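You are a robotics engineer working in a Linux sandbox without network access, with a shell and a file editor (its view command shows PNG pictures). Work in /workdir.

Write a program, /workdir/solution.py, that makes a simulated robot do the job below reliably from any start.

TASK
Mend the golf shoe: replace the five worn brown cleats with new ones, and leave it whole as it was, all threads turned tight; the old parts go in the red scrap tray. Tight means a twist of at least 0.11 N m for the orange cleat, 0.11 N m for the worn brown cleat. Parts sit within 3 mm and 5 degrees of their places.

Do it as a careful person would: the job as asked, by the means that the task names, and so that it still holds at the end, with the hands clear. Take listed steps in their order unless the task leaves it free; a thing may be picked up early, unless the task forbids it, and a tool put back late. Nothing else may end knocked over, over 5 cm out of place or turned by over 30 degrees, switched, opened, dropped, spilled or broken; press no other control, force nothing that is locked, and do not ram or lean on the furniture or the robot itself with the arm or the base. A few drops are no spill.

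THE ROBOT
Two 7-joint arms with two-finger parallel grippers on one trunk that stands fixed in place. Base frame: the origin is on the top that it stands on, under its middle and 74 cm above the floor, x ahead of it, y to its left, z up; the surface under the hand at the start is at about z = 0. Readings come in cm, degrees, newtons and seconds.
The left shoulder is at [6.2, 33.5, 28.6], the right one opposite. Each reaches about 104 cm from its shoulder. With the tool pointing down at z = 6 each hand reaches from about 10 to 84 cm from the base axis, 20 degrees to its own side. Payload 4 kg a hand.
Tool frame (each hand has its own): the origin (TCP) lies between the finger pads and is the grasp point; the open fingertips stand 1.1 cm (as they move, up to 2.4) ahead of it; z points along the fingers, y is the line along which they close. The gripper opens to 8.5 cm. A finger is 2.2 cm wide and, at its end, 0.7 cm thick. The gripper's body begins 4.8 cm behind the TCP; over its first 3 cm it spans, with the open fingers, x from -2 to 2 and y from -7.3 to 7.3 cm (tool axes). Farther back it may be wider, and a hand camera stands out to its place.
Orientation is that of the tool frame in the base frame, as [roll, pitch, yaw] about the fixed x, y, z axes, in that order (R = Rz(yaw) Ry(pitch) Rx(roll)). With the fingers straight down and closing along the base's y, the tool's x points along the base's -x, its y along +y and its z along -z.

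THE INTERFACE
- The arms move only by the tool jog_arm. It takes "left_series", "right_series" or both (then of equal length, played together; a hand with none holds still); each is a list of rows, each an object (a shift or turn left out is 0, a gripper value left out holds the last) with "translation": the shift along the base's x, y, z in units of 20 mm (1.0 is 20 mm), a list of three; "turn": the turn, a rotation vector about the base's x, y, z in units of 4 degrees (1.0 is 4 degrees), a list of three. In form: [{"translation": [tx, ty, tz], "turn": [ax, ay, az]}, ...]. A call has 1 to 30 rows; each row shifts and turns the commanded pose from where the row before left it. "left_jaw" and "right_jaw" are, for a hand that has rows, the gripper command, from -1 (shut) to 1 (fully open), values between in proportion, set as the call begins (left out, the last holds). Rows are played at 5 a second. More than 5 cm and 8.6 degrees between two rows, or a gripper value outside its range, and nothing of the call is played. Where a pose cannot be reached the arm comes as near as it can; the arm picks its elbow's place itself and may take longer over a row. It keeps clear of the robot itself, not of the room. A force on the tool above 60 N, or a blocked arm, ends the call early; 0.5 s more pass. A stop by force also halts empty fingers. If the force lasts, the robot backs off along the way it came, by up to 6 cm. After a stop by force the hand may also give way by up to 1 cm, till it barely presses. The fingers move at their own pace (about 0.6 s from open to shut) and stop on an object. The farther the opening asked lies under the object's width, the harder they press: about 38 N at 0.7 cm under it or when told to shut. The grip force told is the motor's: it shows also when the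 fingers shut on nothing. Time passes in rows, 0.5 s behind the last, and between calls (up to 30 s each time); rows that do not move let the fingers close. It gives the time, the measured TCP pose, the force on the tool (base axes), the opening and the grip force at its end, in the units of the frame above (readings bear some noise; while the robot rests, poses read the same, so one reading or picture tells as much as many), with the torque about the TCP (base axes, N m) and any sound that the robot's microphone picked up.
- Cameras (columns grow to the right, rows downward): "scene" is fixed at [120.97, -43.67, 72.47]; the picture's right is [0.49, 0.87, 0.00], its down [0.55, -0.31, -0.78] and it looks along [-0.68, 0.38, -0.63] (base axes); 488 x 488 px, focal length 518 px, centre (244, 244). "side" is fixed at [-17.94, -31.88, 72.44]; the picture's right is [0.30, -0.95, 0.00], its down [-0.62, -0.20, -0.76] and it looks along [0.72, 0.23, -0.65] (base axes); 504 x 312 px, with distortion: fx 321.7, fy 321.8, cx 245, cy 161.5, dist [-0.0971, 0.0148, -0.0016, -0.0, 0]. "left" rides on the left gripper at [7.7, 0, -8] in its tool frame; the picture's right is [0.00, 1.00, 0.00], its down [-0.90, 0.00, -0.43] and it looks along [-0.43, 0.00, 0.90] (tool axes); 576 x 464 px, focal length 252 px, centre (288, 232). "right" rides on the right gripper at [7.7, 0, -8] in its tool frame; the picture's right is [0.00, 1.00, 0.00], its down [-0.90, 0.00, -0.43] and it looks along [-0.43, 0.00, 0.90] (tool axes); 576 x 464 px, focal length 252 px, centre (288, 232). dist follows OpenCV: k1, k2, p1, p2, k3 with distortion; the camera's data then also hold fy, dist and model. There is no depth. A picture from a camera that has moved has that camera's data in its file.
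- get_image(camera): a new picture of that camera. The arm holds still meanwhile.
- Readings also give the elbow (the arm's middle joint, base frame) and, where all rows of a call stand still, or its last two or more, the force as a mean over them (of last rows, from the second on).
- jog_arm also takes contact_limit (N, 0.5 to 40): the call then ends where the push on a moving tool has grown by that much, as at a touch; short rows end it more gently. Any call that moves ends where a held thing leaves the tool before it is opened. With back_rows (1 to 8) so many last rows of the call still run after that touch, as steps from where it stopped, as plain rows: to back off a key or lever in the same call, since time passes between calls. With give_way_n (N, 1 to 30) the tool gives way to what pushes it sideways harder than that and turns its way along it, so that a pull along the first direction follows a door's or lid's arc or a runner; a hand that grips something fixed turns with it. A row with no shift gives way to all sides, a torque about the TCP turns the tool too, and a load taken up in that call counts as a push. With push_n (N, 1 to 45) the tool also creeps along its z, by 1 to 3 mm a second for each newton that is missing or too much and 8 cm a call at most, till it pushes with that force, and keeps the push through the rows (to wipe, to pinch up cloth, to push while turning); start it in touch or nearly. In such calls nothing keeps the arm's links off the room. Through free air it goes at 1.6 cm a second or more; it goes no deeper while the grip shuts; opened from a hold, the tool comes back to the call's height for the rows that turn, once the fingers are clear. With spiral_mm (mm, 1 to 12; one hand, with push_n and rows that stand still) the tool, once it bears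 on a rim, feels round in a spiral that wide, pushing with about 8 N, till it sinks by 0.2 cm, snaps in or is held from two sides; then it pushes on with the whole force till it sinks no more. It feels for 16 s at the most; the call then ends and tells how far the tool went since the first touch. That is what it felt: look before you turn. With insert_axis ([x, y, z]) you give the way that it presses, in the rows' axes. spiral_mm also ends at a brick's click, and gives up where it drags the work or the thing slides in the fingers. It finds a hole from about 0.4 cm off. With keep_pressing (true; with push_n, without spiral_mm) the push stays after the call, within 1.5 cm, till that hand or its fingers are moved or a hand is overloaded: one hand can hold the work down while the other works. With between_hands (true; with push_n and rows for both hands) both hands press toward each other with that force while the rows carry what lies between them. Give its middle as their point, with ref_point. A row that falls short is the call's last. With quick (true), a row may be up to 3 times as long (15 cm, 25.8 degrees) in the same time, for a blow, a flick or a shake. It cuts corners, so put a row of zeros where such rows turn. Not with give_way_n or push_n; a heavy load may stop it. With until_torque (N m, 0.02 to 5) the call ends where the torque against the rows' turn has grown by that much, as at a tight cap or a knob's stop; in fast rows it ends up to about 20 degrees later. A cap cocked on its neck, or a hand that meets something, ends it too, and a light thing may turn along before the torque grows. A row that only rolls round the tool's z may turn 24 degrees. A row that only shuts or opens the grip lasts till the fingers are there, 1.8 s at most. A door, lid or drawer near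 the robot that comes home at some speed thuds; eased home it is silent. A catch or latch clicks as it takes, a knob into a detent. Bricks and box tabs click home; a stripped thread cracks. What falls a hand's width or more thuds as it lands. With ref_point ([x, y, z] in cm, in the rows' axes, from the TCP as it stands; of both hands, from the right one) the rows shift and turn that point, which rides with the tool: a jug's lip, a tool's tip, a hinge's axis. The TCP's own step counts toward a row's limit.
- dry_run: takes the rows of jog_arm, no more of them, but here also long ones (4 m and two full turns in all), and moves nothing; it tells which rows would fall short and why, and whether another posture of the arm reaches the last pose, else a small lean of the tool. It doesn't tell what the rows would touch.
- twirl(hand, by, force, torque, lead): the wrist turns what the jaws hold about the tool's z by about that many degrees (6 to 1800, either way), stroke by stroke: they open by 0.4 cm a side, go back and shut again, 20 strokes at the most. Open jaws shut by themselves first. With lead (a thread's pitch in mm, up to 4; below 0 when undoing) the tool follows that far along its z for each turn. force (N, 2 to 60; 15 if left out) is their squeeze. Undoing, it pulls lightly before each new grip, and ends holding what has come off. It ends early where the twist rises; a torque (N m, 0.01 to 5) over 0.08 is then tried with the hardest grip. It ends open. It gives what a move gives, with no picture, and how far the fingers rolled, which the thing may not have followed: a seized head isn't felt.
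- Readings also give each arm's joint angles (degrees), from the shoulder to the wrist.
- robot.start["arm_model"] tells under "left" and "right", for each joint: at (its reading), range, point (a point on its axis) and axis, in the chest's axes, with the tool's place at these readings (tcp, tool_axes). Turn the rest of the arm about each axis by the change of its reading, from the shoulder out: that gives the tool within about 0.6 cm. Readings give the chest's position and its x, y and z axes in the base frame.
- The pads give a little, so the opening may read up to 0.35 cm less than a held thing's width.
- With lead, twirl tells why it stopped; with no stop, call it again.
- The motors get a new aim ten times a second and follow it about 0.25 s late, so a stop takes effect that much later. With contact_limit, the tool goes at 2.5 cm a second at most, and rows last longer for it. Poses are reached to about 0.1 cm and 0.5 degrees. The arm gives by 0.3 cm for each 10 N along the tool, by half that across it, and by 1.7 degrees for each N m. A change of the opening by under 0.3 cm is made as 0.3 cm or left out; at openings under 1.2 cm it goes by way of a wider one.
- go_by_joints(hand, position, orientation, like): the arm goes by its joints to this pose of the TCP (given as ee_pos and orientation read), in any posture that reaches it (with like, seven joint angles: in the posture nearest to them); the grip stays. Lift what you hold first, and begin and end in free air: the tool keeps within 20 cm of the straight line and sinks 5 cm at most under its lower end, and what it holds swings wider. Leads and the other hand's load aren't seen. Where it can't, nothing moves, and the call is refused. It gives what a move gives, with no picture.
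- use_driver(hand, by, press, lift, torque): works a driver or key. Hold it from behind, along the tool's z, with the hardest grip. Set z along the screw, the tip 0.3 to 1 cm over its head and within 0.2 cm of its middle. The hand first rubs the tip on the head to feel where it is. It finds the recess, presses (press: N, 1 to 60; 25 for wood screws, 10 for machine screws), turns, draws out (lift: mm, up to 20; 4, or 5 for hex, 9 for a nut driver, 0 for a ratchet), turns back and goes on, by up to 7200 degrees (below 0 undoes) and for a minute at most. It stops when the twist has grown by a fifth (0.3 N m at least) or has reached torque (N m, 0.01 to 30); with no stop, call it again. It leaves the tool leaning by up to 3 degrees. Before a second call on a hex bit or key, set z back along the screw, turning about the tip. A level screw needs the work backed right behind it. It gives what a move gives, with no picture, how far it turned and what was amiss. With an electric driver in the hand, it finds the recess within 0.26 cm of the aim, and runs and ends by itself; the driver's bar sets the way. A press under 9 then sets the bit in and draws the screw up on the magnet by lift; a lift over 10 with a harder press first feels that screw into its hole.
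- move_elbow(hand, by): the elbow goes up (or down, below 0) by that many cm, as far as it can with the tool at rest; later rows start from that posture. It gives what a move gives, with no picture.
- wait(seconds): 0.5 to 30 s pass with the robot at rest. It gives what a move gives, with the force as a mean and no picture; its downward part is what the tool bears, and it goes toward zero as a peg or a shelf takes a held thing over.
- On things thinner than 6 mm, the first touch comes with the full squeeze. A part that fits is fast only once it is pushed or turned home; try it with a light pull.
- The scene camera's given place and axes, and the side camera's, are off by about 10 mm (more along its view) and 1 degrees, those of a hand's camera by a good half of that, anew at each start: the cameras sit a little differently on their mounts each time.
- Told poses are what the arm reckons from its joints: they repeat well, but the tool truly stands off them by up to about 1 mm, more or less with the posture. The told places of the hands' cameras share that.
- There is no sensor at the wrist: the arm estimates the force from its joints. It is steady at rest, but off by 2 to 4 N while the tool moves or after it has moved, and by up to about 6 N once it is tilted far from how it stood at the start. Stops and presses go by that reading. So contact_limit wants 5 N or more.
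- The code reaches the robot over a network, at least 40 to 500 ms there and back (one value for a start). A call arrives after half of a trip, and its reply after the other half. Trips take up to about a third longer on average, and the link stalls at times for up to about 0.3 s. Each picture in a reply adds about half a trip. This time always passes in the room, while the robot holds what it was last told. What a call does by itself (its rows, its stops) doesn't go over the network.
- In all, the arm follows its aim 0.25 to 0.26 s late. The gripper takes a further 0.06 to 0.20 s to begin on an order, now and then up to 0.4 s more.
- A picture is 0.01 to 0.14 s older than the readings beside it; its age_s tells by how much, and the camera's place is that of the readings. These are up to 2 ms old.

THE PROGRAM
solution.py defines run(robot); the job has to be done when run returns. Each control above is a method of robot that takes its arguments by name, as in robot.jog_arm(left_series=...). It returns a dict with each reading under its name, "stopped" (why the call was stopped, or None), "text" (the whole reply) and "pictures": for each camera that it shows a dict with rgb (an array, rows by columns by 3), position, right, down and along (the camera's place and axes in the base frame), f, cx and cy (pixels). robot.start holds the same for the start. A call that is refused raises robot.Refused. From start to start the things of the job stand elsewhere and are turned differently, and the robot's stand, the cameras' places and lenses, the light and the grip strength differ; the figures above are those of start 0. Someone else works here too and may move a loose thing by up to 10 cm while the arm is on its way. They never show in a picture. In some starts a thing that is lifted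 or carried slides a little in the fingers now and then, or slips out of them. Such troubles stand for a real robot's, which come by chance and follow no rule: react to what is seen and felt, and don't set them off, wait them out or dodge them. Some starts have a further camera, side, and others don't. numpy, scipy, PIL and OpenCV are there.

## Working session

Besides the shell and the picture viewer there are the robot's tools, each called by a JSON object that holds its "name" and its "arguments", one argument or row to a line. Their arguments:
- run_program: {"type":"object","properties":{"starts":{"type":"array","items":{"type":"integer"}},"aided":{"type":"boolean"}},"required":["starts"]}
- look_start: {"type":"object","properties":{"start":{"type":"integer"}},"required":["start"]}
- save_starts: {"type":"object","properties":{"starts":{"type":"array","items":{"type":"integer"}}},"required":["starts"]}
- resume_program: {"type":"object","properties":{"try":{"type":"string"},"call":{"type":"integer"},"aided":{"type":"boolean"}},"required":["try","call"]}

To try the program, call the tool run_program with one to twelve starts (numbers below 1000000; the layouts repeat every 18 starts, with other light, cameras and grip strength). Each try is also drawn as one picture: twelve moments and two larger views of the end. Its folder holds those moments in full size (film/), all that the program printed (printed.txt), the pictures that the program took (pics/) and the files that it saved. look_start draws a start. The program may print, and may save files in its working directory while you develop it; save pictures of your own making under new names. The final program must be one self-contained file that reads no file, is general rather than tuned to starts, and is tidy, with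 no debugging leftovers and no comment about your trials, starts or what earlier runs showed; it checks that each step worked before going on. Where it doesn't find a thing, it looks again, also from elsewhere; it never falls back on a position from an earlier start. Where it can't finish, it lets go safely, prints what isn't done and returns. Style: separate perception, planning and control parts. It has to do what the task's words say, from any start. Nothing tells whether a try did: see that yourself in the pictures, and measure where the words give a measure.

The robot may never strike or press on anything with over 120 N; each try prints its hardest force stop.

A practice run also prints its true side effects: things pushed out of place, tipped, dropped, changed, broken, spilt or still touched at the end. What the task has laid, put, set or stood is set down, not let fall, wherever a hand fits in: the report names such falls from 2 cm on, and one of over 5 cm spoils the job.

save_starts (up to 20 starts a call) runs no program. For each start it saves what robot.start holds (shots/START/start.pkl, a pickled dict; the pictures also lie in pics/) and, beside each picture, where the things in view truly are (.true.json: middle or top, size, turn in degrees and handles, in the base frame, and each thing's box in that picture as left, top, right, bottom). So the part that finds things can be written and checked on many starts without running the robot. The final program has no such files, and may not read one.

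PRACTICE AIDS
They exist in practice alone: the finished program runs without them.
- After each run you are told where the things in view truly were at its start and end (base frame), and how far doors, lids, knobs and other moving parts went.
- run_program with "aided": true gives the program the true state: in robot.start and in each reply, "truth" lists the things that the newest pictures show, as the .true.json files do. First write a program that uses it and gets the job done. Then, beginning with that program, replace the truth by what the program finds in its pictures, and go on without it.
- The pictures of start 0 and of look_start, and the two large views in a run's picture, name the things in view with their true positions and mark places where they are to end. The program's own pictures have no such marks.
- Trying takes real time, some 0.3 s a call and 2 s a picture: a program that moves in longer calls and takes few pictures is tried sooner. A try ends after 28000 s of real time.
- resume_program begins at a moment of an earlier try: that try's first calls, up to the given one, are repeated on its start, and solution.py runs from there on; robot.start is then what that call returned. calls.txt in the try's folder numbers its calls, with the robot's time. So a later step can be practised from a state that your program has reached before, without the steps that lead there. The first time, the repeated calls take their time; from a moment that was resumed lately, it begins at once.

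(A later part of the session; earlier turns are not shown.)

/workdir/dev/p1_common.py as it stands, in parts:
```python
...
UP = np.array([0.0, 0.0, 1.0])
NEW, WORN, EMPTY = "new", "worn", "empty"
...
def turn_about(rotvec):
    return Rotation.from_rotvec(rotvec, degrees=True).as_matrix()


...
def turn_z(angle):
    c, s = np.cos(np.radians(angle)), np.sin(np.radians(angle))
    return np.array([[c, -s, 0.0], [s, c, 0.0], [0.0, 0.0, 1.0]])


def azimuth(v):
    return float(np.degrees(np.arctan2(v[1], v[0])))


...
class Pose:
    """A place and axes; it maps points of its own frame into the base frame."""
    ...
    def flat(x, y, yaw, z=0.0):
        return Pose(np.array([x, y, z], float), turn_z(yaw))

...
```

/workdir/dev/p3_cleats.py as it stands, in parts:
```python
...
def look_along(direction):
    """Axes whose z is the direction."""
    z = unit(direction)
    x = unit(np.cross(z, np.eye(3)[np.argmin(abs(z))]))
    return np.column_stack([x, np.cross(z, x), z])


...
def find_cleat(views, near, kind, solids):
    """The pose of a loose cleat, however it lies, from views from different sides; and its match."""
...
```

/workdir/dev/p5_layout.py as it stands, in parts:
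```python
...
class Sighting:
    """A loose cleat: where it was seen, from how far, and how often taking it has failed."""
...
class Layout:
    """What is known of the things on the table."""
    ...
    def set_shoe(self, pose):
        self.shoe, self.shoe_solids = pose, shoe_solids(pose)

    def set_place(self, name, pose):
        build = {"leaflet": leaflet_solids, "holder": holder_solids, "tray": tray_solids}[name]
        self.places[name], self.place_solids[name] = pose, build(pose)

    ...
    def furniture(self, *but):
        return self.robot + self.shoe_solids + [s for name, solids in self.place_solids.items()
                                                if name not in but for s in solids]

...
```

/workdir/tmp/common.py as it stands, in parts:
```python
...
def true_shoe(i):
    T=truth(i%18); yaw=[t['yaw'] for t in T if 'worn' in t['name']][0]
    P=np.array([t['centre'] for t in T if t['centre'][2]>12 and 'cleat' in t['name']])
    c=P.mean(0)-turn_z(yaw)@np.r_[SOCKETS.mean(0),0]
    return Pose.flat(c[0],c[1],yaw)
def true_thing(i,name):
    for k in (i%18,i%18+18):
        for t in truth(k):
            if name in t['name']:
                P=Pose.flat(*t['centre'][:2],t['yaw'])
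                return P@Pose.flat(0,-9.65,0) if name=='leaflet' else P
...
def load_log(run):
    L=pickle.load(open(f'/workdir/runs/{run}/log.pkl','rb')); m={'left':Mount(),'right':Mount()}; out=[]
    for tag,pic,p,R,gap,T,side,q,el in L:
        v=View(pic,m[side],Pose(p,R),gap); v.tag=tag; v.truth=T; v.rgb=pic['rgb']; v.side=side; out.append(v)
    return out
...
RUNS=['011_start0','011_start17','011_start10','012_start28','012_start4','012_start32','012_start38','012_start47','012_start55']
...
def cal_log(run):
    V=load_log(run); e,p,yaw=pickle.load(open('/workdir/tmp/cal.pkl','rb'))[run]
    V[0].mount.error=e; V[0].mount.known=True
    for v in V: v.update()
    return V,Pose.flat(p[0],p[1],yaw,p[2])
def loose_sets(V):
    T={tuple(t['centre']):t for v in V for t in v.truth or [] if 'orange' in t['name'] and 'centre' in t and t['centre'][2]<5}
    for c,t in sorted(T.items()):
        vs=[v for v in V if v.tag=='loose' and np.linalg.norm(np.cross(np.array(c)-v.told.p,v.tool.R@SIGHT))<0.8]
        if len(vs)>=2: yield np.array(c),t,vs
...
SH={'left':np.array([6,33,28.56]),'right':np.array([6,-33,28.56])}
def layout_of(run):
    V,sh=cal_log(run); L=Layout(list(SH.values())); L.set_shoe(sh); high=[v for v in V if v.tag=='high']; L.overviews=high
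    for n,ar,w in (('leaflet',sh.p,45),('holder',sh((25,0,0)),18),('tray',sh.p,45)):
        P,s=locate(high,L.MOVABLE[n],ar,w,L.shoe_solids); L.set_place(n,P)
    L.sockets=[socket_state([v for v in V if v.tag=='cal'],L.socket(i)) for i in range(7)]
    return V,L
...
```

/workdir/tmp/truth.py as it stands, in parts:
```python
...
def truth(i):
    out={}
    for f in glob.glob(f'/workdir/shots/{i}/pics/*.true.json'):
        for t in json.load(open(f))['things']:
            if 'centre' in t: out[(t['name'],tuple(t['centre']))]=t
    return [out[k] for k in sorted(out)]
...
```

```bash
cd /workdir; cat dev/p5_layout.py; cat dev/p6_arm.py
```

```text
@dataclass(eq=False)
class Sighting:
    """A loose cleat: where it was seen, from how far, and how often taking it has failed."""
    kind: str
    p: np.ndarray
    distance: float
    failures: int = 0


class Layout:
    """What is known of the things on the table."""
    MOVABLE = {"leaflet": LEAFLET, "holder": HOLDER, "tray": TRAY}
    TABLE = ((-10, -85), (115, 85))

    def __init__(self, shoulders):
        self.robot = robot_solids(shoulders)
        self.shoe, self.shoe_solids = None, []
        self.places, self.place_solids = {}, {}
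        self.sockets = [None] * len(SOCKETS)
        self.loose, self.overviews = [], []

    def set_shoe(self, pose):
        self.shoe, self.shoe_solids = pose, shoe_solids(pose)

    def set_place(self, name, pose):
        build = {"leaflet": leaflet_solids, "holder": holder_solids, "tray": tray_solids}[name]
        self.places[name], self.place_solids[name] = pose, build(pose)

    def socket(self, index):
        return self.shoe((*SOCKETS[index], SOLE_HEIGHT))

    def furniture(self, *but):
        return self.robot + self.shoe_solids + [s for name, solids in self.place_solids.items()
                                                if name not in but for s in solids]

    def solids(self, but=None):
        """Everything, but for a cleat at the given point."""
        centres = [s.p for s in self.loose] + [self.socket(i) + UP * HEAD_HALF
                                               for i, kind in enumerate(self.sockets) if kind in (NEW, WORN)]
        return self.furniture() + [cleat_solid(c) for c in centres if but is None or np.linalg.norm(c - but) > 1.5]

    def is_over(self, name, size, point, margin=0.0):
        return name in self.places and (abs(self.places[name].local(point)[:2]) < np.array(size[:2]) / 2 - margin).all()

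    def in_tray(self, point):
        return self.is_over("tray", TRAY_SIZE, point, TRAY_WALL)

    def strays(self, kind):
        """The loose cleats that still have to be taken."""
        return [s for s in self.loose if s.kind == kind and not (kind == WORN and self.in_tray(s.p))]

    def is_bare(self, point, radius):
        """Whether there is table, and nothing else, around the point."""
        around = point * (1, 1, 0) + np.r_[ring(radius, 0), ring(radius / 2, 0)]
        return (evidence(self.overviews, "blue", around, self.furniture()).min() > 0.1
                and min(solid.distance(point * (1, 1, 0) + UP) for solid in self.solids()) > radius)

    def notice(self, view, held=()):
        """Takes in what a view shows; held are the solids of what is in the fingers."""
        for name, template in self.MOVABLE.items():
            if name in self.places:
                self.follow_place(view, name, template, self.furniture(name) + list(held))
        screens = self.furniture("holder", "tray") + list(held)
        for kind in (NEW, WORN):
            self.update_loose(view, kind, self.cleats_in(view, kind, screens), self.furniture() + list(held))

    def follow_place(self, view, name, template, screens):
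        share, fit = agreement(view, template, self.places[name], screens)
        if share > 0.4 and fit < 0.45:
            pose, _ = locate([view], template, self.places[name].p, 11, screens)
            share, better = agreement(view, template, pose, screens)
            if share > 0.5 and better > max(0.6, fit + 0.25):
                self.set_place(name, pose)

    def cleats_in(self, view, kind, screens):
        eye, found = view.camera.p, []
        for point in spot_cleats(view, kind, *self.TABLE, 0.9):
            raised = point + (eye - point) * (HOLDER_SIZE[2] - 0.2) / (eye[2] - point[2])
            point = raised if self.is_over("holder", HOLDER_SIZE, raised, 0.7) else point
            if in_sight(screens, eye, point + ring(0.6, 0, 4)).sum() > 2:
                found.append(point)
        seated = [self.socket(i) for i, held in enumerate(self.sockets) if held != EMPTY]
        for point in spot_cleats(view, kind, self.shoe.p - 18, self.shoe.p + 18, SOLE_HEIGHT + 0.6):
            on_sole = cv2.pointPolygonTest(np.float32(SOLE_OUTLINE), tuple(self.shoe.local(point)[:2]), True) > 0.3
            if (on_sole and in_sight(screens, eye, point + ring(1.0, 0, 4)).all()
                    and all(np.linalg.norm((point - s)[:2]) > 1.9 for s in seated)):
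                found.append(point)
        return found

    def update_loose(self, view, kind, points, screens):
        unseen = [s for s in self.loose if s.kind == kind]
        for point in points:
            distance = np.linalg.norm(point - view.camera.p)
            twin = min(unseen, key=lambda s: np.linalg.norm(s.p - point), default=None)
            if twin is None or np.linalg.norm(twin.p - point) > 2.4:
                self.loose.append(Sighting(kind, point, distance))
                continue
            unseen.remove(twin)
            if distance < 1.3 * twin.distance:
                twin.p, twin.distance = point, distance
        for s in unseen:
            near_enough = np.linalg.norm(s.p - view.camera.p) < max(1.1 * s.distance, 32)
            if near_enough and is_plain(view, s.p) and view.sees(s.p + ring(2.0, 0.2), screens).min() > 0.9:
                self.loose.remove(s)


# ---- Grasps: a cleat is held by its rim; its angle in the hand is 0 if the stem points ahead

LOW_TILT, HIGH_TILT = -40.0, 63.0
GRASP_TILTS = (-40, -30, -20, -10, 0, 10, 20, 30, 37, 45, 52, 58, 63)
APPROACH, LIFT = 4.5, 0.8


def angle_in_hand(axis):
    return azimuth((-axis[2], axis[0]))


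def resting_height(axis):
    """How far a cleat's origin is above its lowest point."""
    level = np.hypot(*axis[:2])
    return max(CLEAT_RADIUS * level + HEAD_HALF * abs(axis[2]), STEM_RADIUS * level + (HEAD_HALF + STEM_LENGTH) * axis[2])


def way_to_rest(angle):
    """The most upright lean at which a cleat held at this angle can rest, and the tool's tilt for it."""
    return next((lean, wrap(angle - lean)) for lean in (0, -90, 90, 180)
                if LOW_TILT - 4 <= wrap(angle - lean) <= HIGH_TILT + 4)


def next_tilt(lean):
    """The tilt of the grasp by which a cleat at rest at this lean comes nearer to upright."""
    return {0: 0.0, 90: HIGH_TILT - 90}.get(lean, HIGH_TILT)


def pad_point(tilt, room, angle=None):
    """Where on the pads to take a cleat that has this much room under it, and how well it is held there.

    Given the angle in the hand, the fingers also leave room for setting it down later.
    """
    x, depth = np.meshgrid(np.arange(-0.9, 0.91, 0.05), np.arange(-0.1, 0.71, 0.05))

    def drop(tilt):
        return (FINGER_HALF_WIDTH + np.sign(tilt) * x) * abs(np.sin(np.radians(tilt))) + depth * np.cos(np.radians(tilt))

    hold = np.minimum(np.minimum(FINGER_HALF_WIDTH - abs(x), depth), HEAD_HALF)
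    merit = hold - 0.05 * abs(x) - 0.02 * depth - 10 * np.maximum(drop(tilt) - room, 0)
    if angle is not None:
        lean, later = way_to_rest(angle)
        merit -= 0.6 * np.maximum(drop(later) - resting_height(turn_about([0, lean, 0]) @ UP) + 0.12, 0)
    best = np.unravel_index(np.argmax(merit), merit.shape)
    return np.array([x[best], 0, FINGER_TIP - depth[best]]), float(merit[best])


def grasp_way(grasp):
    """The poses from where the approach begins to the grasp, and those of lifting and leaving."""
    before, lifted = grasp.shifted(-APPROACH * grasp.axis), grasp.shifted(LIFT * UP)
    return [before] + straight(before, grasp, 1.5), [lifted] + straight(lifted, before.shifted(LIFT * UP), 1.5)


def plan_grasps(space, cleat, kind, gap, least_room=0.0):
    """Tool poses that take the cleat, the best first."""
    level = np.cross(cleat.axis, UP) if abs(cleat.axis[2]) < 0.999 else (0, 1, 0)
    rated = []
    for bearing in range(0, 360, 10):
        y = turn_about(bearing * cleat.axis) @ unit(level)
        if abs(y[2]) > 0.45:
            continue
        steepest = unit(-UP + y[2] * y)
        plumb = np.column_stack([np.cross(y, steepest), y, steepest])
        aligned = -angle_in_hand(plumb.T @ cleat.axis)
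        for tilt in GRASP_TILTS + ((aligned,) if 1 < abs(aligned) and LOW_TILT < aligned < HIGH_TILT else ()):
            axes = turn_about(tilt * y) @ plumb
            slack = space.reach.slack(Pose(cleat.p - (FINGER_TIP - 0.4) * axes[:, 2], axes))
            if slack < 0.3:
                continue
            angle = angle_in_hand(axes.T @ cleat.axis) if kind == NEW else None
            regrips = 0 if angle is None or abs(angle) < 4 else 1 + abs(way_to_rest(angle)[0]) // 90
            for spare in (0.2, 0.42, 0.65):
                point, hold = pad_point(tilt, resting_height(cleat.axis) - spare - abs(y[2]) * (gap / 2 + 0.75), angle)
                grasp = Pose(cleat.p - axes @ point, axes)
                ground, room = space.room(grasp)
                if hold > -0.02 and ground > 0 and room > least_room:
                    rated.append((100 * regrips + 0.5 * abs(tilt) + 450 * max(0.3 - hold, 0) + 60 * (HEAD_HALF - hold)
                                  + 30 * max(1.2 - room, 0) + 4 * max(5 - slack, 0) + 100 * abs(y[2]), grasp))
                    break
    for _, grasp in sorted(rated, key=lambda item: item[0]):
        poses = sum(grasp_way(grasp), [])
        if all(space.clearance(p) > min(least_room, 0) and space.reach.slack(p) > -0.5 for p in poses):
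            yield grasp


@dataclass
class Regrip:
    """Setting a held cleat down and taking it anew: the two tool poses, and the cleat at rest."""
    release: Pose
    grasp: Pose
    cleat: Pose

    def swing(self):
        """The way of the open fingers from one pose to the other, on both sides of the cleat all along."""
        rotvec = rotation_vector(self.grasp.R @ self.release.R.T)
        first, last = self.release.local(self.cleat.p), self.grasp.local(self.cleat.p)
        poses = []
        for share in np.linspace(0, 1, int(np.linalg.norm(rotvec) / 6) + 2):
            axes = turn_about(share * rotvec) @ self.release.R
            pose = Pose(self.cleat.p - axes @ (first + share * (last - first)), axes)
            tips = pose(corners((-FINGER_HALF_WIDTH, FINGER_HALF_WIDTH), [0], [FINGER_TIP]))
            poses.append(pose.shifted(UP * max(0.45 - tips[:, 2].min(), 0)))
        return poses


def plan_regrips(space, layout, held, now):
    """Ways to bring a held cleat (its pose in the tool frame) nearer to stem ahead, the best first."""
    lean, tilt = way_to_rest(angle_in_hand(held.axis))
    height = resting_height(turn_about([0, lean, 0]) @ UP)
    point, _ = pad_point(next_tilt(lean), height - 0.2, wrap(next_tilt(lean) + lean))
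    rated = []
    for radius, bearing in itertools.product(range(34, 82, 6), range(-96, 97, 8)):
        spot = space.reach.shoulder * (1, 1, 0) + turn_z(bearing) @ (radius, 0, height)
        if not layout.is_bare(spot, 6.5):
            continue
        for roll in range(-100, 101, 20):
            first, second = (tool_axes(space.reach.heading(spot, roll), t) for t in (tilt, next_tilt(lean)))
            plan = Regrip(Pose(spot - first @ held.p, first), Pose(spot - second @ point, second), Pose(spot, first @ held.R))
            slack = min(space.reach.slack(p) for p in [plan.release] + straight(plan.release, plan.grasp, 10, 30))
            if slack > 0.5:
                rated.append((0.5 * np.linalg.norm(spot - now.p) + 0.3 * np.linalg.norm(spot - layout.shoe.p)
                              + 0.1 * abs(space.reach.roll(plan.release) - space.reach.roll(now))
                              + 6 * max(5 - slack, 0), plan))
    for _, plan in sorted(rated, key=lambda item: item[0]):
        if all(space.room(p)[1] > 1.5 for p in plan.swing()[::2] + [plan.grasp]):
            yield plan


def plan_scrapping(space, layout, held):
    """Tool poses that set a held cleat on the tray's floor, clear of those in it; the best first."""
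    tray, rated = layout.places["tray"], []
    others = [s.p for s in layout.loose if layout.in_tray(s.p)]
    for x, y, heading, tilt in itertools.product((-4.2, -2.1, 0, 2.1, 4.2), (-2.4, 0, 2.4), range(0, 360, 30),
                                                 (0, -12, 12, 24, 36)):
        axes = tool_axes(tray.yaw + heading, tilt)
        spot = tray((x, y, TRAY_FLOOR + max(resting_height(axes @ held.axis), 1.0)))
        pose = Pose(spot - axes @ held.p, axes)
        slack = space.reach.slack(pose)
        if slack > 0.3:
            apart = min((np.linalg.norm((p - spot)[:2]) for p in others), default=9)
            rated.append((abs(tilt) + 3 * max(4 - slack, 0) + 25 * max(3.8 - apart, 0) - np.hypot(x, y), pose))
    for least_room in (0.3, -0.3):
        for _, pose in sorted(rated, key=lambda item: item[0]):
            if all(space.clearance(pose.shifted(UP * z)) > least_room for z in (0.5, 2, 4)):
                yield pose


# ======================================================================================
# Control
# ======================================================================================

def shoulder_of(start, side):
    first, second = np.array(start["arm_model"][side]["point"][:2])
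    return np.array(start["chest position"]) + np.r_[first[:2], second[2]] @ np.array(start["chest axes"])


def thinned(start, poses, shift, turn):
    """As few poses as follow the way closely with steps of at most this size."""
    way = [start]
    for pose in poses:
        way += straight(way[-1], pose, shift, turn)
    kept, first = [], 0
    for i in range(1, len(way) - 1):
        chord = way[i + 1].p - way[first].p
        length = max(np.linalg.norm(chord), 1e-6)
        bulge = max(np.linalg.norm(np.cross(p.p - way[first].p, chord)) / length for p in way[first + 1:i + 1])
        doubles_back = (way[i + 1].p - way[i].p) @ (way[i].p - way[first].p) < -1e-4
        if (length > shift or bulge > 0.1 or doubles_back
                or np.linalg.norm(rotation_vector(way[i + 1].R @ way[first].R.T)) > turn):
            kept.append(way[i])
            first = i
    return kept + [way[-1]]


def rows_between(poses):
    return [{"translation": ((b.p - a.p) / 2).tolist(), "turn": (rotation_vector(b.R @ a.R.T) / 4).tolist()}
            for a, b in zip(poses, poses[1:])]


class Arm:
    """One arm: its readings, its moves and its camera."""
    MAX_ROWS = 30

    def __init__(self, robot, side):
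        self.robot, self.side, self.mount = robot, side, Mount()
        self.reach = Reach(shoulder_of(robot.start, side))
        self.note(robot.start)

    def note(self, reply):
        reading = lambda name: np.array(reply[f"{self.side}_{name}"], float)
        axes = Rotation.from_euler("xyz", reading("orientation"), degrees=True).as_matrix()
        self.pose = Pose(reading("ee_pos"), axes)
        self.force, self.moment, self.gap = reading("force"), reading("moment"), float(reading("finger_gap"))
        self.elbow, self.joints = reading("elbow"), reading("joint angles")
        return reply["stopped"]

    def jog(self, rows, **options):
        """Plays the rows; tells why they were stopped, if they were."""
        for i in range(0, len(rows), self.MAX_ROWS):
            stopped = self.note(self.robot.jog_arm(**{f"{self.side}_series": rows[i:i + self.MAX_ROWS]}, **options))
            if stopped:
                return stopped
        return None

    def follow(self, poses, step=3.0, **options):
        return self.jog(rows_between([self.pose] + thinned(self.pose, poses, step, 8.2)), **options)

    def can_follow(self, poses):
        picks = np.unique(np.linspace(0, len(poses) - 1, self.MAX_ROWS).round().astype(int))
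        rows = rows_between([self.pose] + [poses[i] for i in picks])
        try:
            return "every row is in reach" in self.robot.dry_run(**{f"{self.side}_series": rows})["text"]
        except self.robot.Refused:
            return False

    def is_at(self, pose, shift=0.3, turn=2.0):
        return (np.linalg.norm(pose.p - self.pose.p) < shift
                and np.linalg.norm(rotation_vector(pose.R @ self.pose.R.T)) < turn)

    def unwind(self, pose):
        """Goes to a pose in free air by the joints, into a plain posture with the elbow up."""
        bearing = azimuth(pose.p - self.reach.shoulder)
        like = [bearing if self.side == "right" else -bearing, 20, 0, 90, 0, 70, 0]
        angles = Rotation.from_matrix(pose.R).as_euler("xyz", degrees=True)
        try:
            self.note(self.robot.go_by_joints(hand=self.side, position=pose.p.tolist(),
                                              orientation=angles.tolist(), like=like))
        except self.robot.Refused:
            pass

    def set_gap(self, gap):
        self.jog([{}] * 3, **{f"{self.side}_jaw": 2 * gap / FULL_GAP - 1})

    def picture(self):
        picture = self.robot.get_image(camera=self.side)["pictures"][self.side]
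        return View(picture, self.mount, self.pose, self.gap)
```

```bash
cd /workdir; cat dev/e9.py; cat tmp/common.py; cat tmp/truth.py; ls runs shots
```

```text
import pickle, time
class Job:
    def __init__(self, robot):
        self.robot = robot
        self.arms = [Arm(robot, side) for side in ("left", "right")]
        self.arm = None
        self.shoe = self.leaflet = self.holder = self.tray = None
        self.log = []

    def space(self, arm=None):
        arm = arm or self.arm
        solids = robot_solids([a.reach.shoulder for a in self.arms])
        if self.leaflet is None:
            return Space(arm.reach, solids, ground=LEAFLET_HEIGHT + 0.5)
        return Space(arm.reach, solids + shoe_solids(self.shoe) + [leaflet_solid(self.leaflet), holder_solid(self.holder)] + tray_solids(self.tray))

    def travel(self, goal, arm=None):
        arm = arm or self.arm
        for route in itertools.islice(self.space(arm).routes(arm.pose, goal), 2):
            if arm.can_follow(route):
                st = arm.follow(route, 4.0)
                if not arm.is_at(goal): print('short', st, arm.pose.p, goal.p, arm.joints)
                low = arm.reach.elbow(arm.pose)[2] - arm.elbow[2]
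                if low > 3:
                    t0 = arm.pose
                    arm.note(self.robot.move_elbow(hand=arm.side, by=float(low)))
                    print('  elbow', round(low, 1), '->', round(arm.reach.elbow(arm.pose)[2] - arm.elbow[2], 1), 'moved', np.linalg.norm(arm.pose.p - t0.p).round(2))
                return True
            print('dry fail', arm.side, goal.p.round(1), arm.joints)
        return False

    def look(self, tag, target, distance, others=(), steepness=0.6):
        for pose in itertools.islice(self.space().viewpoints(target, distance, self.arm.pose, others, steepness), 4):
            if self.travel(pose):
                a = self.arm
                r = self.robot.get_image(camera=a.side)
                self.log.append((tag, r['pictures'][a.side], a.pose.p, a.pose.R, a.gap, r.get('truth'), a.side, a.joints, a.elbow))
                if abs(a.joints[[2, 4]]).max() > 70 or abs(a.joints[6]) > 140: print(tag, a.pose.p.round(1), a.joints)
                return View(r['pictures'][a.side], a.mount, a.pose, a.gap)
        print('no view', tag)

def run(robot):
    j = Job(robot)
    views = [View(p) for k, p in robot.start['pictures'].items() if k in ('scene', 'side')]
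    views += [View(robot.start['pictures'][a.side], a.mount, a.pose, a.gap) for a in j.arms]
    j.shoe, score = max((locate([v], SHOE, (45, 0), 55) for v in views), key=lambda f: f[1])
    print('shoe', j.shoe.p, j.shoe.yaw, score)
    j.arm, idle = sorted(j.arms, key=lambda a: np.linalg.norm(a.reach.shoulder - j.shoe.p))
    s = idle.reach.shoulder
    p = s + turn_z(np.sign(s[1]) * 45) @ (30, 0, 10)
    j.travel(Pose(p, tool_axes(idle.reach.heading(p, np.clip(idle.reach.roll(idle.pose), -120, 120)))), idle)
    print('parked', idle.side, idle.pose.p, idle.joints)
    j.arm.set_gap(WORK_GAP)
    high = [j.look('high', j.shoe((x, y, 0)), 50) for x, y in ((0, 0), (-22, 0), (0, 20), (28, 10), (28, -10))]
    high = [v for v in high if v]
    j.shoe, s0 = locate(high, SHOE, j.shoe.p, 10)
    j.leaflet, s1 = locate(high, LEAFLET, j.shoe.p, 45)
    j.holder, s2 = locate(high, HOLDER, j.shoe((25, 0, 0)), 18)
    j.tray, s3 = locate(high, TRAY, j.shoe.p, 45)
    for n, P, s in (('shoe', j.shoe, s0), ('leaflet', j.leaflet, s1), ('holder', j.holder, s2), ('tray', j.tray, s3)):
        print(n, P.p.round(1), round(P.yaw), round(s, 2))
    T = {t['name']: t for e in j.log for t in e[5] or [] if 'centre' in t}
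    if 'leaflet' in T:
        j.leaflet = Pose.flat(*T['leaflet']['centre'][:2], T['leaflet']['yaw']) @ Pose.flat(0, -9.65, 0)
        print('true leaflet', j.leaflet.p.round(1), round(j.leaflet.yaw))
    eyes = []
    for x, d in ((0, 30), (6, 20), (6, 22), (-9, 19), (3, 26), (7, 17)):
        v = j.look('cal', j.shoe((x, 0, SOLE_HEIGHT)), d, eyes)
        if v: eyes.append(v.camera.p)
    v = j.look('tray', j.tray.p, 24)
    loose = {tuple(t['centre']) for e in j.log for t in e[5] or [] if 'orange' in t['name'] and 'centre' in t and t['centre'][2] < 5}
    for c in sorted(loose):
        v = j.look('loose', np.array(c), 19)
        if v: j.look('loose', np.array(c), 18, [v.camera.p])
    pickle.dump(j.log, open('log.pkl', 'wb'))
import sys,glob,pickle,json,time,os
sys.path.insert(0,'/workdir/tmp')
from truth import truth
src=''.join(open(f).read() for f in sorted(glob.glob('/workdir/dev/p[0-9]_*.py')))
exec(compile(src,'solution','exec'),globals())
np.set_printoptions(precision=2,suppress=True,linewidth=200)
def true_shoe(i):
    T=truth(i%18); yaw=[t['yaw'] for t in T if 'worn' in t['name']][0]
    P=np.array([t['centre'] for t in T if t['centre'][2]>12 and 'cleat' in t['name']])
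    c=P.mean(0)-turn_z(yaw)@np.r_[SOCKETS.mean(0),0]
    return Pose.flat(c[0],c[1],yaw)
def true_thing(i,name):
    for k in (i%18,i%18+18):
        for t in truth(k):
            if name in t['name']:
                P=Pose.flat(*t['centre'][:2],t['yaw'])
                return P@Pose.flat(0,-9.65,0) if name=='leaflet' else P
def start_views(i):
    s=pickle.load(open(f'/workdir/shots/{i}/start.pkl','rb')); out={}
    for k,p in s['pictures'].items():
        if k in('left','right'):
            out[k]=View(p,None,Pose(np.array(s[k+'_ee_pos']),Rotation.from_euler('xyz',s[k+'_orientation'],degrees=True).as_matrix()),s[k+'_finger_gap'])
        else: out[k]=View(p)
    return out
def load_log(run):
    L=pickle.load(open(f'/workdir/runs/{run}/log.pkl','rb')); m={'left':Mount(),'right':Mount()}; out=[]
    for tag,pic,p,R,gap,T,side,q,el in L:
        v=View(pic,m[side],Pose(p,R),gap); v.tag=tag; v.truth=T; v.rgb=pic['rgb']; v.side=side; out.append(v)
    return out
def montage(ims,cols=4,sc=1.0,f='/workdir/tmp/a.png'):
    ims=[np.uint8(np.clip(i,0,255)) for i in ims]; ims=[np.dstack([i]*3) if i.ndim==2 else i for i in ims]
    while len(ims)%cols: ims.append(ims[0]*0)
    im=np.vstack([np.hstack(ims[i:i+cols]) for i in range(0,len(ims),cols)])[:,:,::-1]
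    cv2.imwrite(f,cv2.resize(im,None,fx=sc,fy=sc,interpolation=cv2.INTER_AREA if sc<1 else cv2.INTER_CUBIC))
RUNS=['011_start0','011_start17','011_start10','012_start28','012_start4','012_start32','012_start38','012_start47','012_start55']
def crop(v,p,r=2.2,n=120,im=None):
    u=v.project(np.array(p,float)); h=r*v.scale(np.array(p,float))
    M=np.array([[2*h/n,0,u[0]-h],[0,2*h/n,u[1]-h]])
    return cv2.warpAffine(v.image if im is None else im,M,(n,n),flags=cv2.INTER_CUBIC|cv2.WARP_INVERSE_MAP)
def cal_log(run):
    V=load_log(run); e,p,yaw=pickle.load(open('/workdir/tmp/cal.pkl','rb'))[run]
    V[0].mount.error=e; V[0].mount.known=True
    for v in V: v.update()
    return V,Pose.flat(p[0],p[1],yaw,p[2])
def loose_sets(V):
    T={tuple(t['centre']):t for v in V for t in v.truth or [] if 'orange' in t['name'] and 'centre' in t and t['centre'][2]<5}
    for c,t in sorted(T.items()):
        vs=[v for v in V if v.tag=='loose' and np.linalg.norm(np.cross(np.array(c)-v.told.p,v.tool.R@SIGHT))<0.8]
        if len(vs)>=2: yield np.array(c),t,vs
def show_fit(patches,pose):
    out=[]
    for p in patches:
        d=p.draw(pose); im=np.dstack([p.view.sample(p.view.image[...,k].copy(),p.points) for k in range(3)])
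        out+=[im,np.dstack([p.layers[...,0],d[...,0],d[...,0]])*255,np.dstack([p.layers[...,-1],d[...,-1],d[...,-1]])*255*p.weights[...,-1:].clip(0.3,1)]
    return out
SH={'left':np.array([6,33,28.56]),'right':np.array([6,-33,28.56])}
def layout_of(run):
    V,sh=cal_log(run); L=Layout(list(SH.values())); L.set_shoe(sh); high=[v for v in V if v.tag=='high']; L.overviews=high
    for n,ar,w in (('leaflet',sh.p,45),('holder',sh((25,0,0)),18),('tray',sh.p,45)):
        P,s=locate(high,L.MOVABLE[n],ar,w,L.shoe_solids); L.set_place(n,P)
    L.sockets=[socket_state([v for v in V if v.tag=='cal'],L.socket(i)) for i in range(7)]
    return V,L
def draw_solids(v,solids,im=None):
    im=np.uint8(np.clip(v.image,0,255)).copy()
    for s in solids:
        x,y=np.meshgrid(np.arange(v.width),np.arange(v.height)); r=np.dstack([(x-v.centre[0])/v.focal[0],(y-v.centre[1])/v.focal[1],np.ones_like(x)])@v.camera.R.T
        m=np.uint8(np.isfinite(s.entry(v.camera.p,r))); cv2.drawContours(im,cv2.findContours(m,cv2.RETR_LIST,cv2.CHAIN_APPROX_NONE)[0],-1,(0,255,0),1)
    return im
import json,glob
def truth(i):
    out={}
    for f in glob.glob(f'/workdir/shots/{i}/pics/*.true.json'):
        for t in json.load(open(f))['things']:
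            if 'centre' in t: out[(t['name'],tuple(t['centre']))]=t
    return [out[k] for k in sorted(out)]
if __name__=='__main__':
  for i in range(18):
    print('==',i)
    for t in truth(i):
        print('  ',t['name'][:14],t['centre'],t['size'] if 'cleat' not in t['name'] else '',t['yaw'],t['tilt'],t['foot_top_z'])
runs:
002_start0
003_start0
005_start0
006_start0
007_start0
008_start0
009_start14
010_start0
011_start0
011_start10
011_start17
012_start28
012_start32
012_start38
012_start4
012_start47
012_start55

shots:
0
1
10
11
12
13
14
15
16
17
18
19
2
20
21
22
23
24
25
26
27
28
29
3
30
31
32
33
34
35
4
5
6
7
8
9
```

View /workdir/start0/pics/000_scene.png

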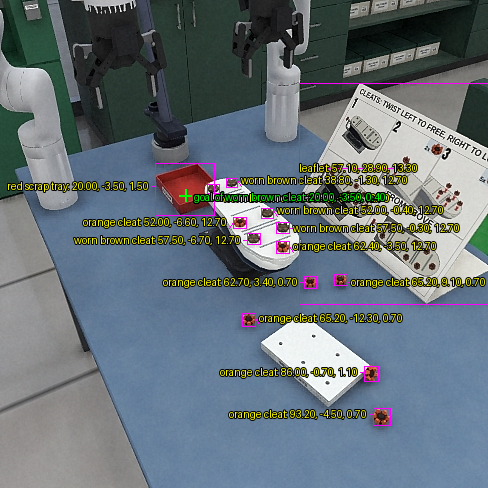

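```bash
cd /workdir; export OMP_NUM_THREADS=1; cat > tmp/t7.py <<'E'
exec(open('/workdir/tmp/common.py').read())
for i in range(18):
    T={ (t['name'],tuple(t['centre'])):t for k in (i,i+18) for t in truth(k)}.values()
    sh=true_shoe(i); tr=true_thing(i,'tray'); lf=true_thing(i,'leaflet')
    print(i,'shoe',sh.p[:2].round(1),round(sh.yaw),'tray',tr.p[:2] if tr else None,round(tr.yaw),'leaf',lf.p[:2].round(0),round(lf.yaw),' | ',' '.join(f"({t['centre'][0]:.0f},{t['centre'][1]:.0f},{t['centre'][2]:.1f} t{t['tilt']:.0f})" for t in T if 'orange' in t['name'] and t['centre'][2]<6))
print({t['name'] for t in T})
print([t for t in T if 'orange' in t['name']][-1])
E
python tmp/t7.py; cat tmp/t6.py
```

```text
0 shoe [50.  -3.5] 0 tray [20.  -3.5] 0 leaf [57. 19.] 1  |  (63,3,0.7 t0) (65,-12,0.7 t0) (65,9,0.7 t0) (86,-1,1.1 t59) (93,-4,0.7 t0)
exec(open('/workdir/tmp/common.py').read())
for run in RUNS:
    t=time.time(); V,L=layout_of(run); i=int(run.split('start')[1])
    T=np.array(sorted({tuple(t['centre']) for v in V for t in v.truth or [] if 'orange' in t['name'] and 'centre' in t and t['centre'][2]<5}))
    tt={t['name']:t for v in V for t in v.truth or [] if 'centre' in t}
    lf=Pose.flat(*tt['leaflet']['centre'][:2],tt['leaflet']['yaw'])@Pose.flat(0,-9.65,0)
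    print(run,'leaflet err',lf.local(L.places['leaflet'].p)[:2],round(wrap(L.places['leaflet'].yaw-lf.yaw),1),'holder',L.places['holder'].p[:2]-tt['white cleat holder']['centre'][:2],'tray',L.places['tray'].p[:2]-tt['red scrap tray']['centre'][:2],round(time.time()-t,1))
    p0={k:v.p for k,v in L.places.items()}; o=''; t=time.time()
    for v in V:
        L.notice(v); d=[np.linalg.norm(T[:,:2]-s.p[:2],axis=1).min() if s.kind==NEW else 9 for s in L.loose]
        o+=f' {sum(x<1.5 for x in d)}'+''.join(f'[{s.kind[0]}{s.p.round().astype(int)}]' for s,x in zip(L.loose,d) if x>=1.5)
    print('  ',o,round((time.time()-t)/len(V),2),[k for k in p0 if np.linalg.norm(p0[k]-L.places[k].p)>0])Traceback (most recent call last):
  File "/workdir/tmp/t7.py", line 5, in <module>
    print(i,'shoe',sh.p[:2].round(1),round(sh.yaw),'tray',tr.p[:2] if tr else None,round(tr.yaw),'leaf',lf.p[:2].round(0),round(lf.yaw),' | ',' '.join(f"({t['centre'][0]:.0f},{t['centre'][1]:.0f},{t['centre'][2]:.1f} t{t['tilt']:.0f})" for t in T if 'orange' in t['name'] and t['centre'][2]<6))
                                                                                         ^^^^^^
AttributeError: 'NoneType' object has no attribute 'yaw'
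```

```bash
cd /workdir; export OMP_NUM_THREADS=1; sed -i "s/,round(tr.yaw),/,tr and round(tr.yaw),/; s/lf.p\[:2\].round(0),round(lf.yaw)/lf and lf.p[:2].round(0),lf and round(lf.yaw)/" tmp/t7.py; python tmp/t7.py
```

```text
0 shoe [50.  -3.5] 0 tray [20.  -3.5] 0 leaf [57. 19.] 1  |  (63,3,0.7 t0) (65,-12,0.7 t0) (65,9,0.7 t0) (86,-1,1.1 t59) (93,-4,0.7 t0)
1 shoe [50.   3.5] -180 tray None None leaf [ 60. -13.] 180  |  (23,9,0.7 t0) (23,16,0.7 t0) (32,-4,0.7 t0) (32,4,0.7 t0) (50,-8,0.7 t0)
2 shoe [50.  -3.5] 0 tray [20.  -3.5] 0 leaf [40. 11.] -4  |  (46,-13,0.7 t0) (46,4,0.7 t0) (68,-10,0.7 t0) (72,-12,0.7 t0) (82,8,0.7 t0)
3 shoe [55.  -3.5] 0 tray [25.  -3.5] 0 leaf [48. 16.] -2  |  (54,8,0.7 t0) (60,6,0.7 t0) (82,-16,0.7 t0) (94,4,0.7 t0) (97,-9,0.7 t0)
4 shoe [45.  -3.5] 0 tray None None leaf [36. 13.] 7  |  (47,5,0.7 t0) (55,5,0.7 t0) (61,-18,2.0 t0) (76,-12,0.7 t180) (86,-3,0.7 t0)
5 shoe [50.  -3.5] 0 tray [20.  -3.5] 0 leaf [46. 16.] -11  |  (56,4,0.7 t0) (65,8,0.7 t0) (66,-10,0.7 t0) (80,9,0.7 t0) (87,-16,0.7 t0)
6 shoe [50.  -3.5] 0 tray [20.  -3.5] 0 leaf [41.  9.] -1  |  (43,-13,0.7 t0) (75,-15,0.7 t0) (80,-16,0.7 t0) (82,8,0.7 t0) (89,-2,0.7 t0)
7 shoe [50.  -3.5] 0 tray [20.  -3.5] 0 leaf [60.  8.] 4  |  (59,-15,0.7 t0) (72,-11,0.7 t0) (82,-16,0.7 t0) (89,2,0.7 t0) (92,-4,0.7 t0)
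8 shoe [50.  -3.5] 0 tray [20.  -3.5] 0 leaf [40. 17.] -8  |  (52,-11,0.7 t0) (62,-15,0.7 t0) (62,3,0.7 t0) (73,-11,0.7 t0) (88,4,0.7 t0)
9 shoe [50.  -3.5] 0 tray [20.  -3.5] 0 leaf [53. 18.] 6  |  (55,-14,0.7 t0) (74,-14,0.7 t0) (76,9,0.7 t0) (82,5,0.7 t0) (93,-3,0.7 t0)
10 shoe [ 31.5 -25. ] -90 tray [31.5  5. ] -90 leaf [ 49. -22.] -101  |  (20,-58,0.7 t0) (21,-49,0.7 t0) (26,-18,0.7 t0) (26,-42,0.7 t0) (40,-42,0.7 t0)
11 shoe [55.  -3.5] 0 tray [25.  -3.5] 0 leaf [60. 19.] 4  |  (55,5,0.7 t0) (66,3,0.7 t0) (86,8,0.7 t0) (94,4,0.7 t0) (97,-4,0.7 t0)
12 shoe [55.  -3.5] 0 tray [25.  -3.5] 0 leaf [55. 17.] 12  |  (64,7,0.7 t0) (67,-12,0.7 t0) (74,-14,0.7 t0) (77,8,0.7 t0) (96,-2,0.7 t0)
13 shoe [55.  -3.5] 0 tray [25.  -3.5] 0 leaf [43. 15.] -1  |  (51,5,0.7 t0) (62,7,0.7 t0) (74,7,0.7 t0) (81,-13,0.7 t0) (90,7,0.7 t0)
14 shoe [50.  -3.5] 0 tray [20.  -3.5] 0 leaf [55. 15.] -4  |  (55,8,0.7 t0) (60,-14,0.7 t0) (73,-4,0.7 t180) (77,7,0.7 t0) (88,0,0.7 t0)
15 shoe [55.  -3.5] 0 tray [25.  -3.5] 0 leaf [56. 20.] 0  |  (60,5,0.7 t0) (64,-14,0.7 t0) (66,7,0.7 t0) (73,-12,0.7 t0) (87,8,0.7 t0)
16 shoe [50.  -3.5] 0 tray [20.  -3.5] 0 leaf [44. 15.] 16  |  (47,-12,0.7 t0) (52,-14,0.7 t0) (66,-14,0.7 t0) (79,6,0.7 t0) (91,-5,0.7 t0)
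17 shoe [50.   3.5] 180 tray None None leaf [ 51. -19.] 174  |  (8,5,0.7 t0) (13,-4,0.7 t0) (33,-2,0.7 t0) (43,-4,0.7 t0) (45,13,0.7 t0)
{'white cleat holder', 'orange cleat', 'worn brown cleat', 'leaflet'}
{'name': 'orange cleat', 'centre': [48.0, 6.6, 12.7], 'size': [2.5, 2.5, 1.3], 'yaw': -180.0, 'tilt': 0, 'foot_top_z': [12.1, 13.4], 'box': [219, 252, 235, 267]}
```

```bash
cd /workdir; export OMP_NUM_THREADS=1; cat >> tmp/common.py <<'E'
def true_layout(i):
    T=list({ (t['name'],tuple(t['centre'])):t for k in (i%18,i%18+18) for t in truth(k)}.values())
    L=Layout(list(SH.values())); sh=true_shoe(i); L.set_shoe(sh)
    L.set_place('tray',true_thing(i,'tray') or sh@Pose.flat(-30,0,0)); L.set_place('holder',true_thing(i,'holder')); L.set_place('leaflet',true_thing(i,'leaflet'))
    L.sockets=[NEW]*7; C=[]
    for t in T:
        if 'orange' in t['name'] and t['centre'][2]<6:
            ax={0:UP,180:-UP}.get(t['tilt'],None)
            if ax is None: ax=turn_z(LEAN_AZ)@turn_about([0,t['tilt'],0])@UP
            c=np.array(t['centre'])+0.2*ax
            if t['tilt']==0: c[2]=0.9+(1.8-0.45 if c[2]>2 else 0)
            if t['tilt']==180: c[2]=0.45
            C.append(Pose(c,look_along(ax))); L.loose.append(Sighting(NEW,c,20))
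    side=min(SH,key=lambda s:np.linalg.norm(SH[s]-sh.p))
    return L,C,side
LEAN_AZ=0
E
cat > tmp/t8.py <<'E'
exec(open('/workdir/tmp/common.py').read())
V,sh=cal_log('011_start0')
for c,t,vs in loose_sets(V):
    if t['tilt']>5:
        _,L=layout_of('011_start0')
        P,m=find_cleat(vs,c,NEW,L.furniture()); print(c,t,P.p,P.axis,azimuth(P.axis),m)
print(true_thing(0,'holder'),[t for t in truth(4) if 'holder' in t['name'] or t['centre'][2]==2.0])
E
python tmp/t8.py
```

```text
[86.  -0.7  1.1] {'name': 'orange cleat', 'centre': [86.0, -0.7, 1.1], 'size': [2.5, 2.5, 1.3], 'yaw': 110.0, 'tilt': 59, 'foot_top_z': [-0.5, 2.8]} [86.2  -0.63  1.21] [0.84 0.17 0.52] 11.82306132935614 0.9759760832285371
None [{'name': 'orange cleat', 'centre': [60.7, -17.7, 2.0], 'size': [2.5, 2.5, 1.3], 'yaw': -124.0, 'tilt': 0, 'foot_top_z': [1.4, 2.7], 'box': [127, 278, 140, 290]}, {'name': 'white cleat holder', 'centre': [65.4, -13.7, 0.9], 'size': [16.0, 10.4, 1.8], 'yaw': 14.0, 'tilt': 0, 'foot_top_z': [0.0, 1.8], 'box': [120, 269, 194, 322]}]
```

```bash
cd /workdir; export OMP_NUM_THREADS=1; cat > tmp/t8.py <<'E'
exec(open('/workdir/tmp/common.py').read())
print([i for i in range(18) if true_thing(i,'holder') is None],[i for i in range(18) if true_thing(i,'leaflet') is None])
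for run in RUNS:
    V=load_log(run); tt={t['name']:t for v in V for t in v.truth or [] if 'centre' in t}
    print(run,[(n[:6],tt[n]['centre'][:2],tt[n]['yaw']) for n in tt if 'cleat' not in n or 'holder' in n])
E
python tmp/t8.py
```

```text
[0, 2, 3, 5, 6, 7, 8, 9, 11, 12, 13, 14, 15, 16] []
011_start0 [('red sc', [20.0, -3.5], 0.0), ('leafle', [57.1, 28.9], 1.0), ('white ', [78.4, -6.8], 12.0)]
011_start17 [('red sc', [80.0, 3.5], -180.0), ('leafle', [50.0, -28.2], 174.0), ('white ', [22.0, 3.5], -180.0)]
011_start10 [('leafle', [58.0, -23.9], -101.0), ('red sc', [31.5, 5.0], -90.0), ('white ', [31.5, -53.0], -90.0)]
012_start28 [('leafle', [58.0, -23.9], -101.0), ('red sc', [31.5, 5.0], -90.0), ('white ', [31.5, -53.0], -90.0)]
012_start4 [('leafle', [35.0, 22.9], 7.0), ('red sc', [15.0, -3.5], 0.0), ('white ', [65.4, -13.7], 14.0)]
012_start32 [('red sc', [20.0, -3.5], 0.0), ('leafle', [55.9, 24.2], -4.0), ('white ', [77.8, -11.0], 27.0)]
012_start38 [('leafle', [41.1, 21.0], -4.0), ('red sc', [20.0, -3.5], 0.0), ('white ', [78.0, -3.5], 0.0)]
012_start47 [('red sc', [25.0, -3.5], 0.0), ('leafle', [59.6, 28.8], 4.0), ('white ', [83.0, -3.5], 0.0)]
012_start55 [('red sc', [80.0, 3.5], -180.0), ('leafle', [59.7, -22.4], 180.0), ('white ', [19.0, 2.1], 179.0)]
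```

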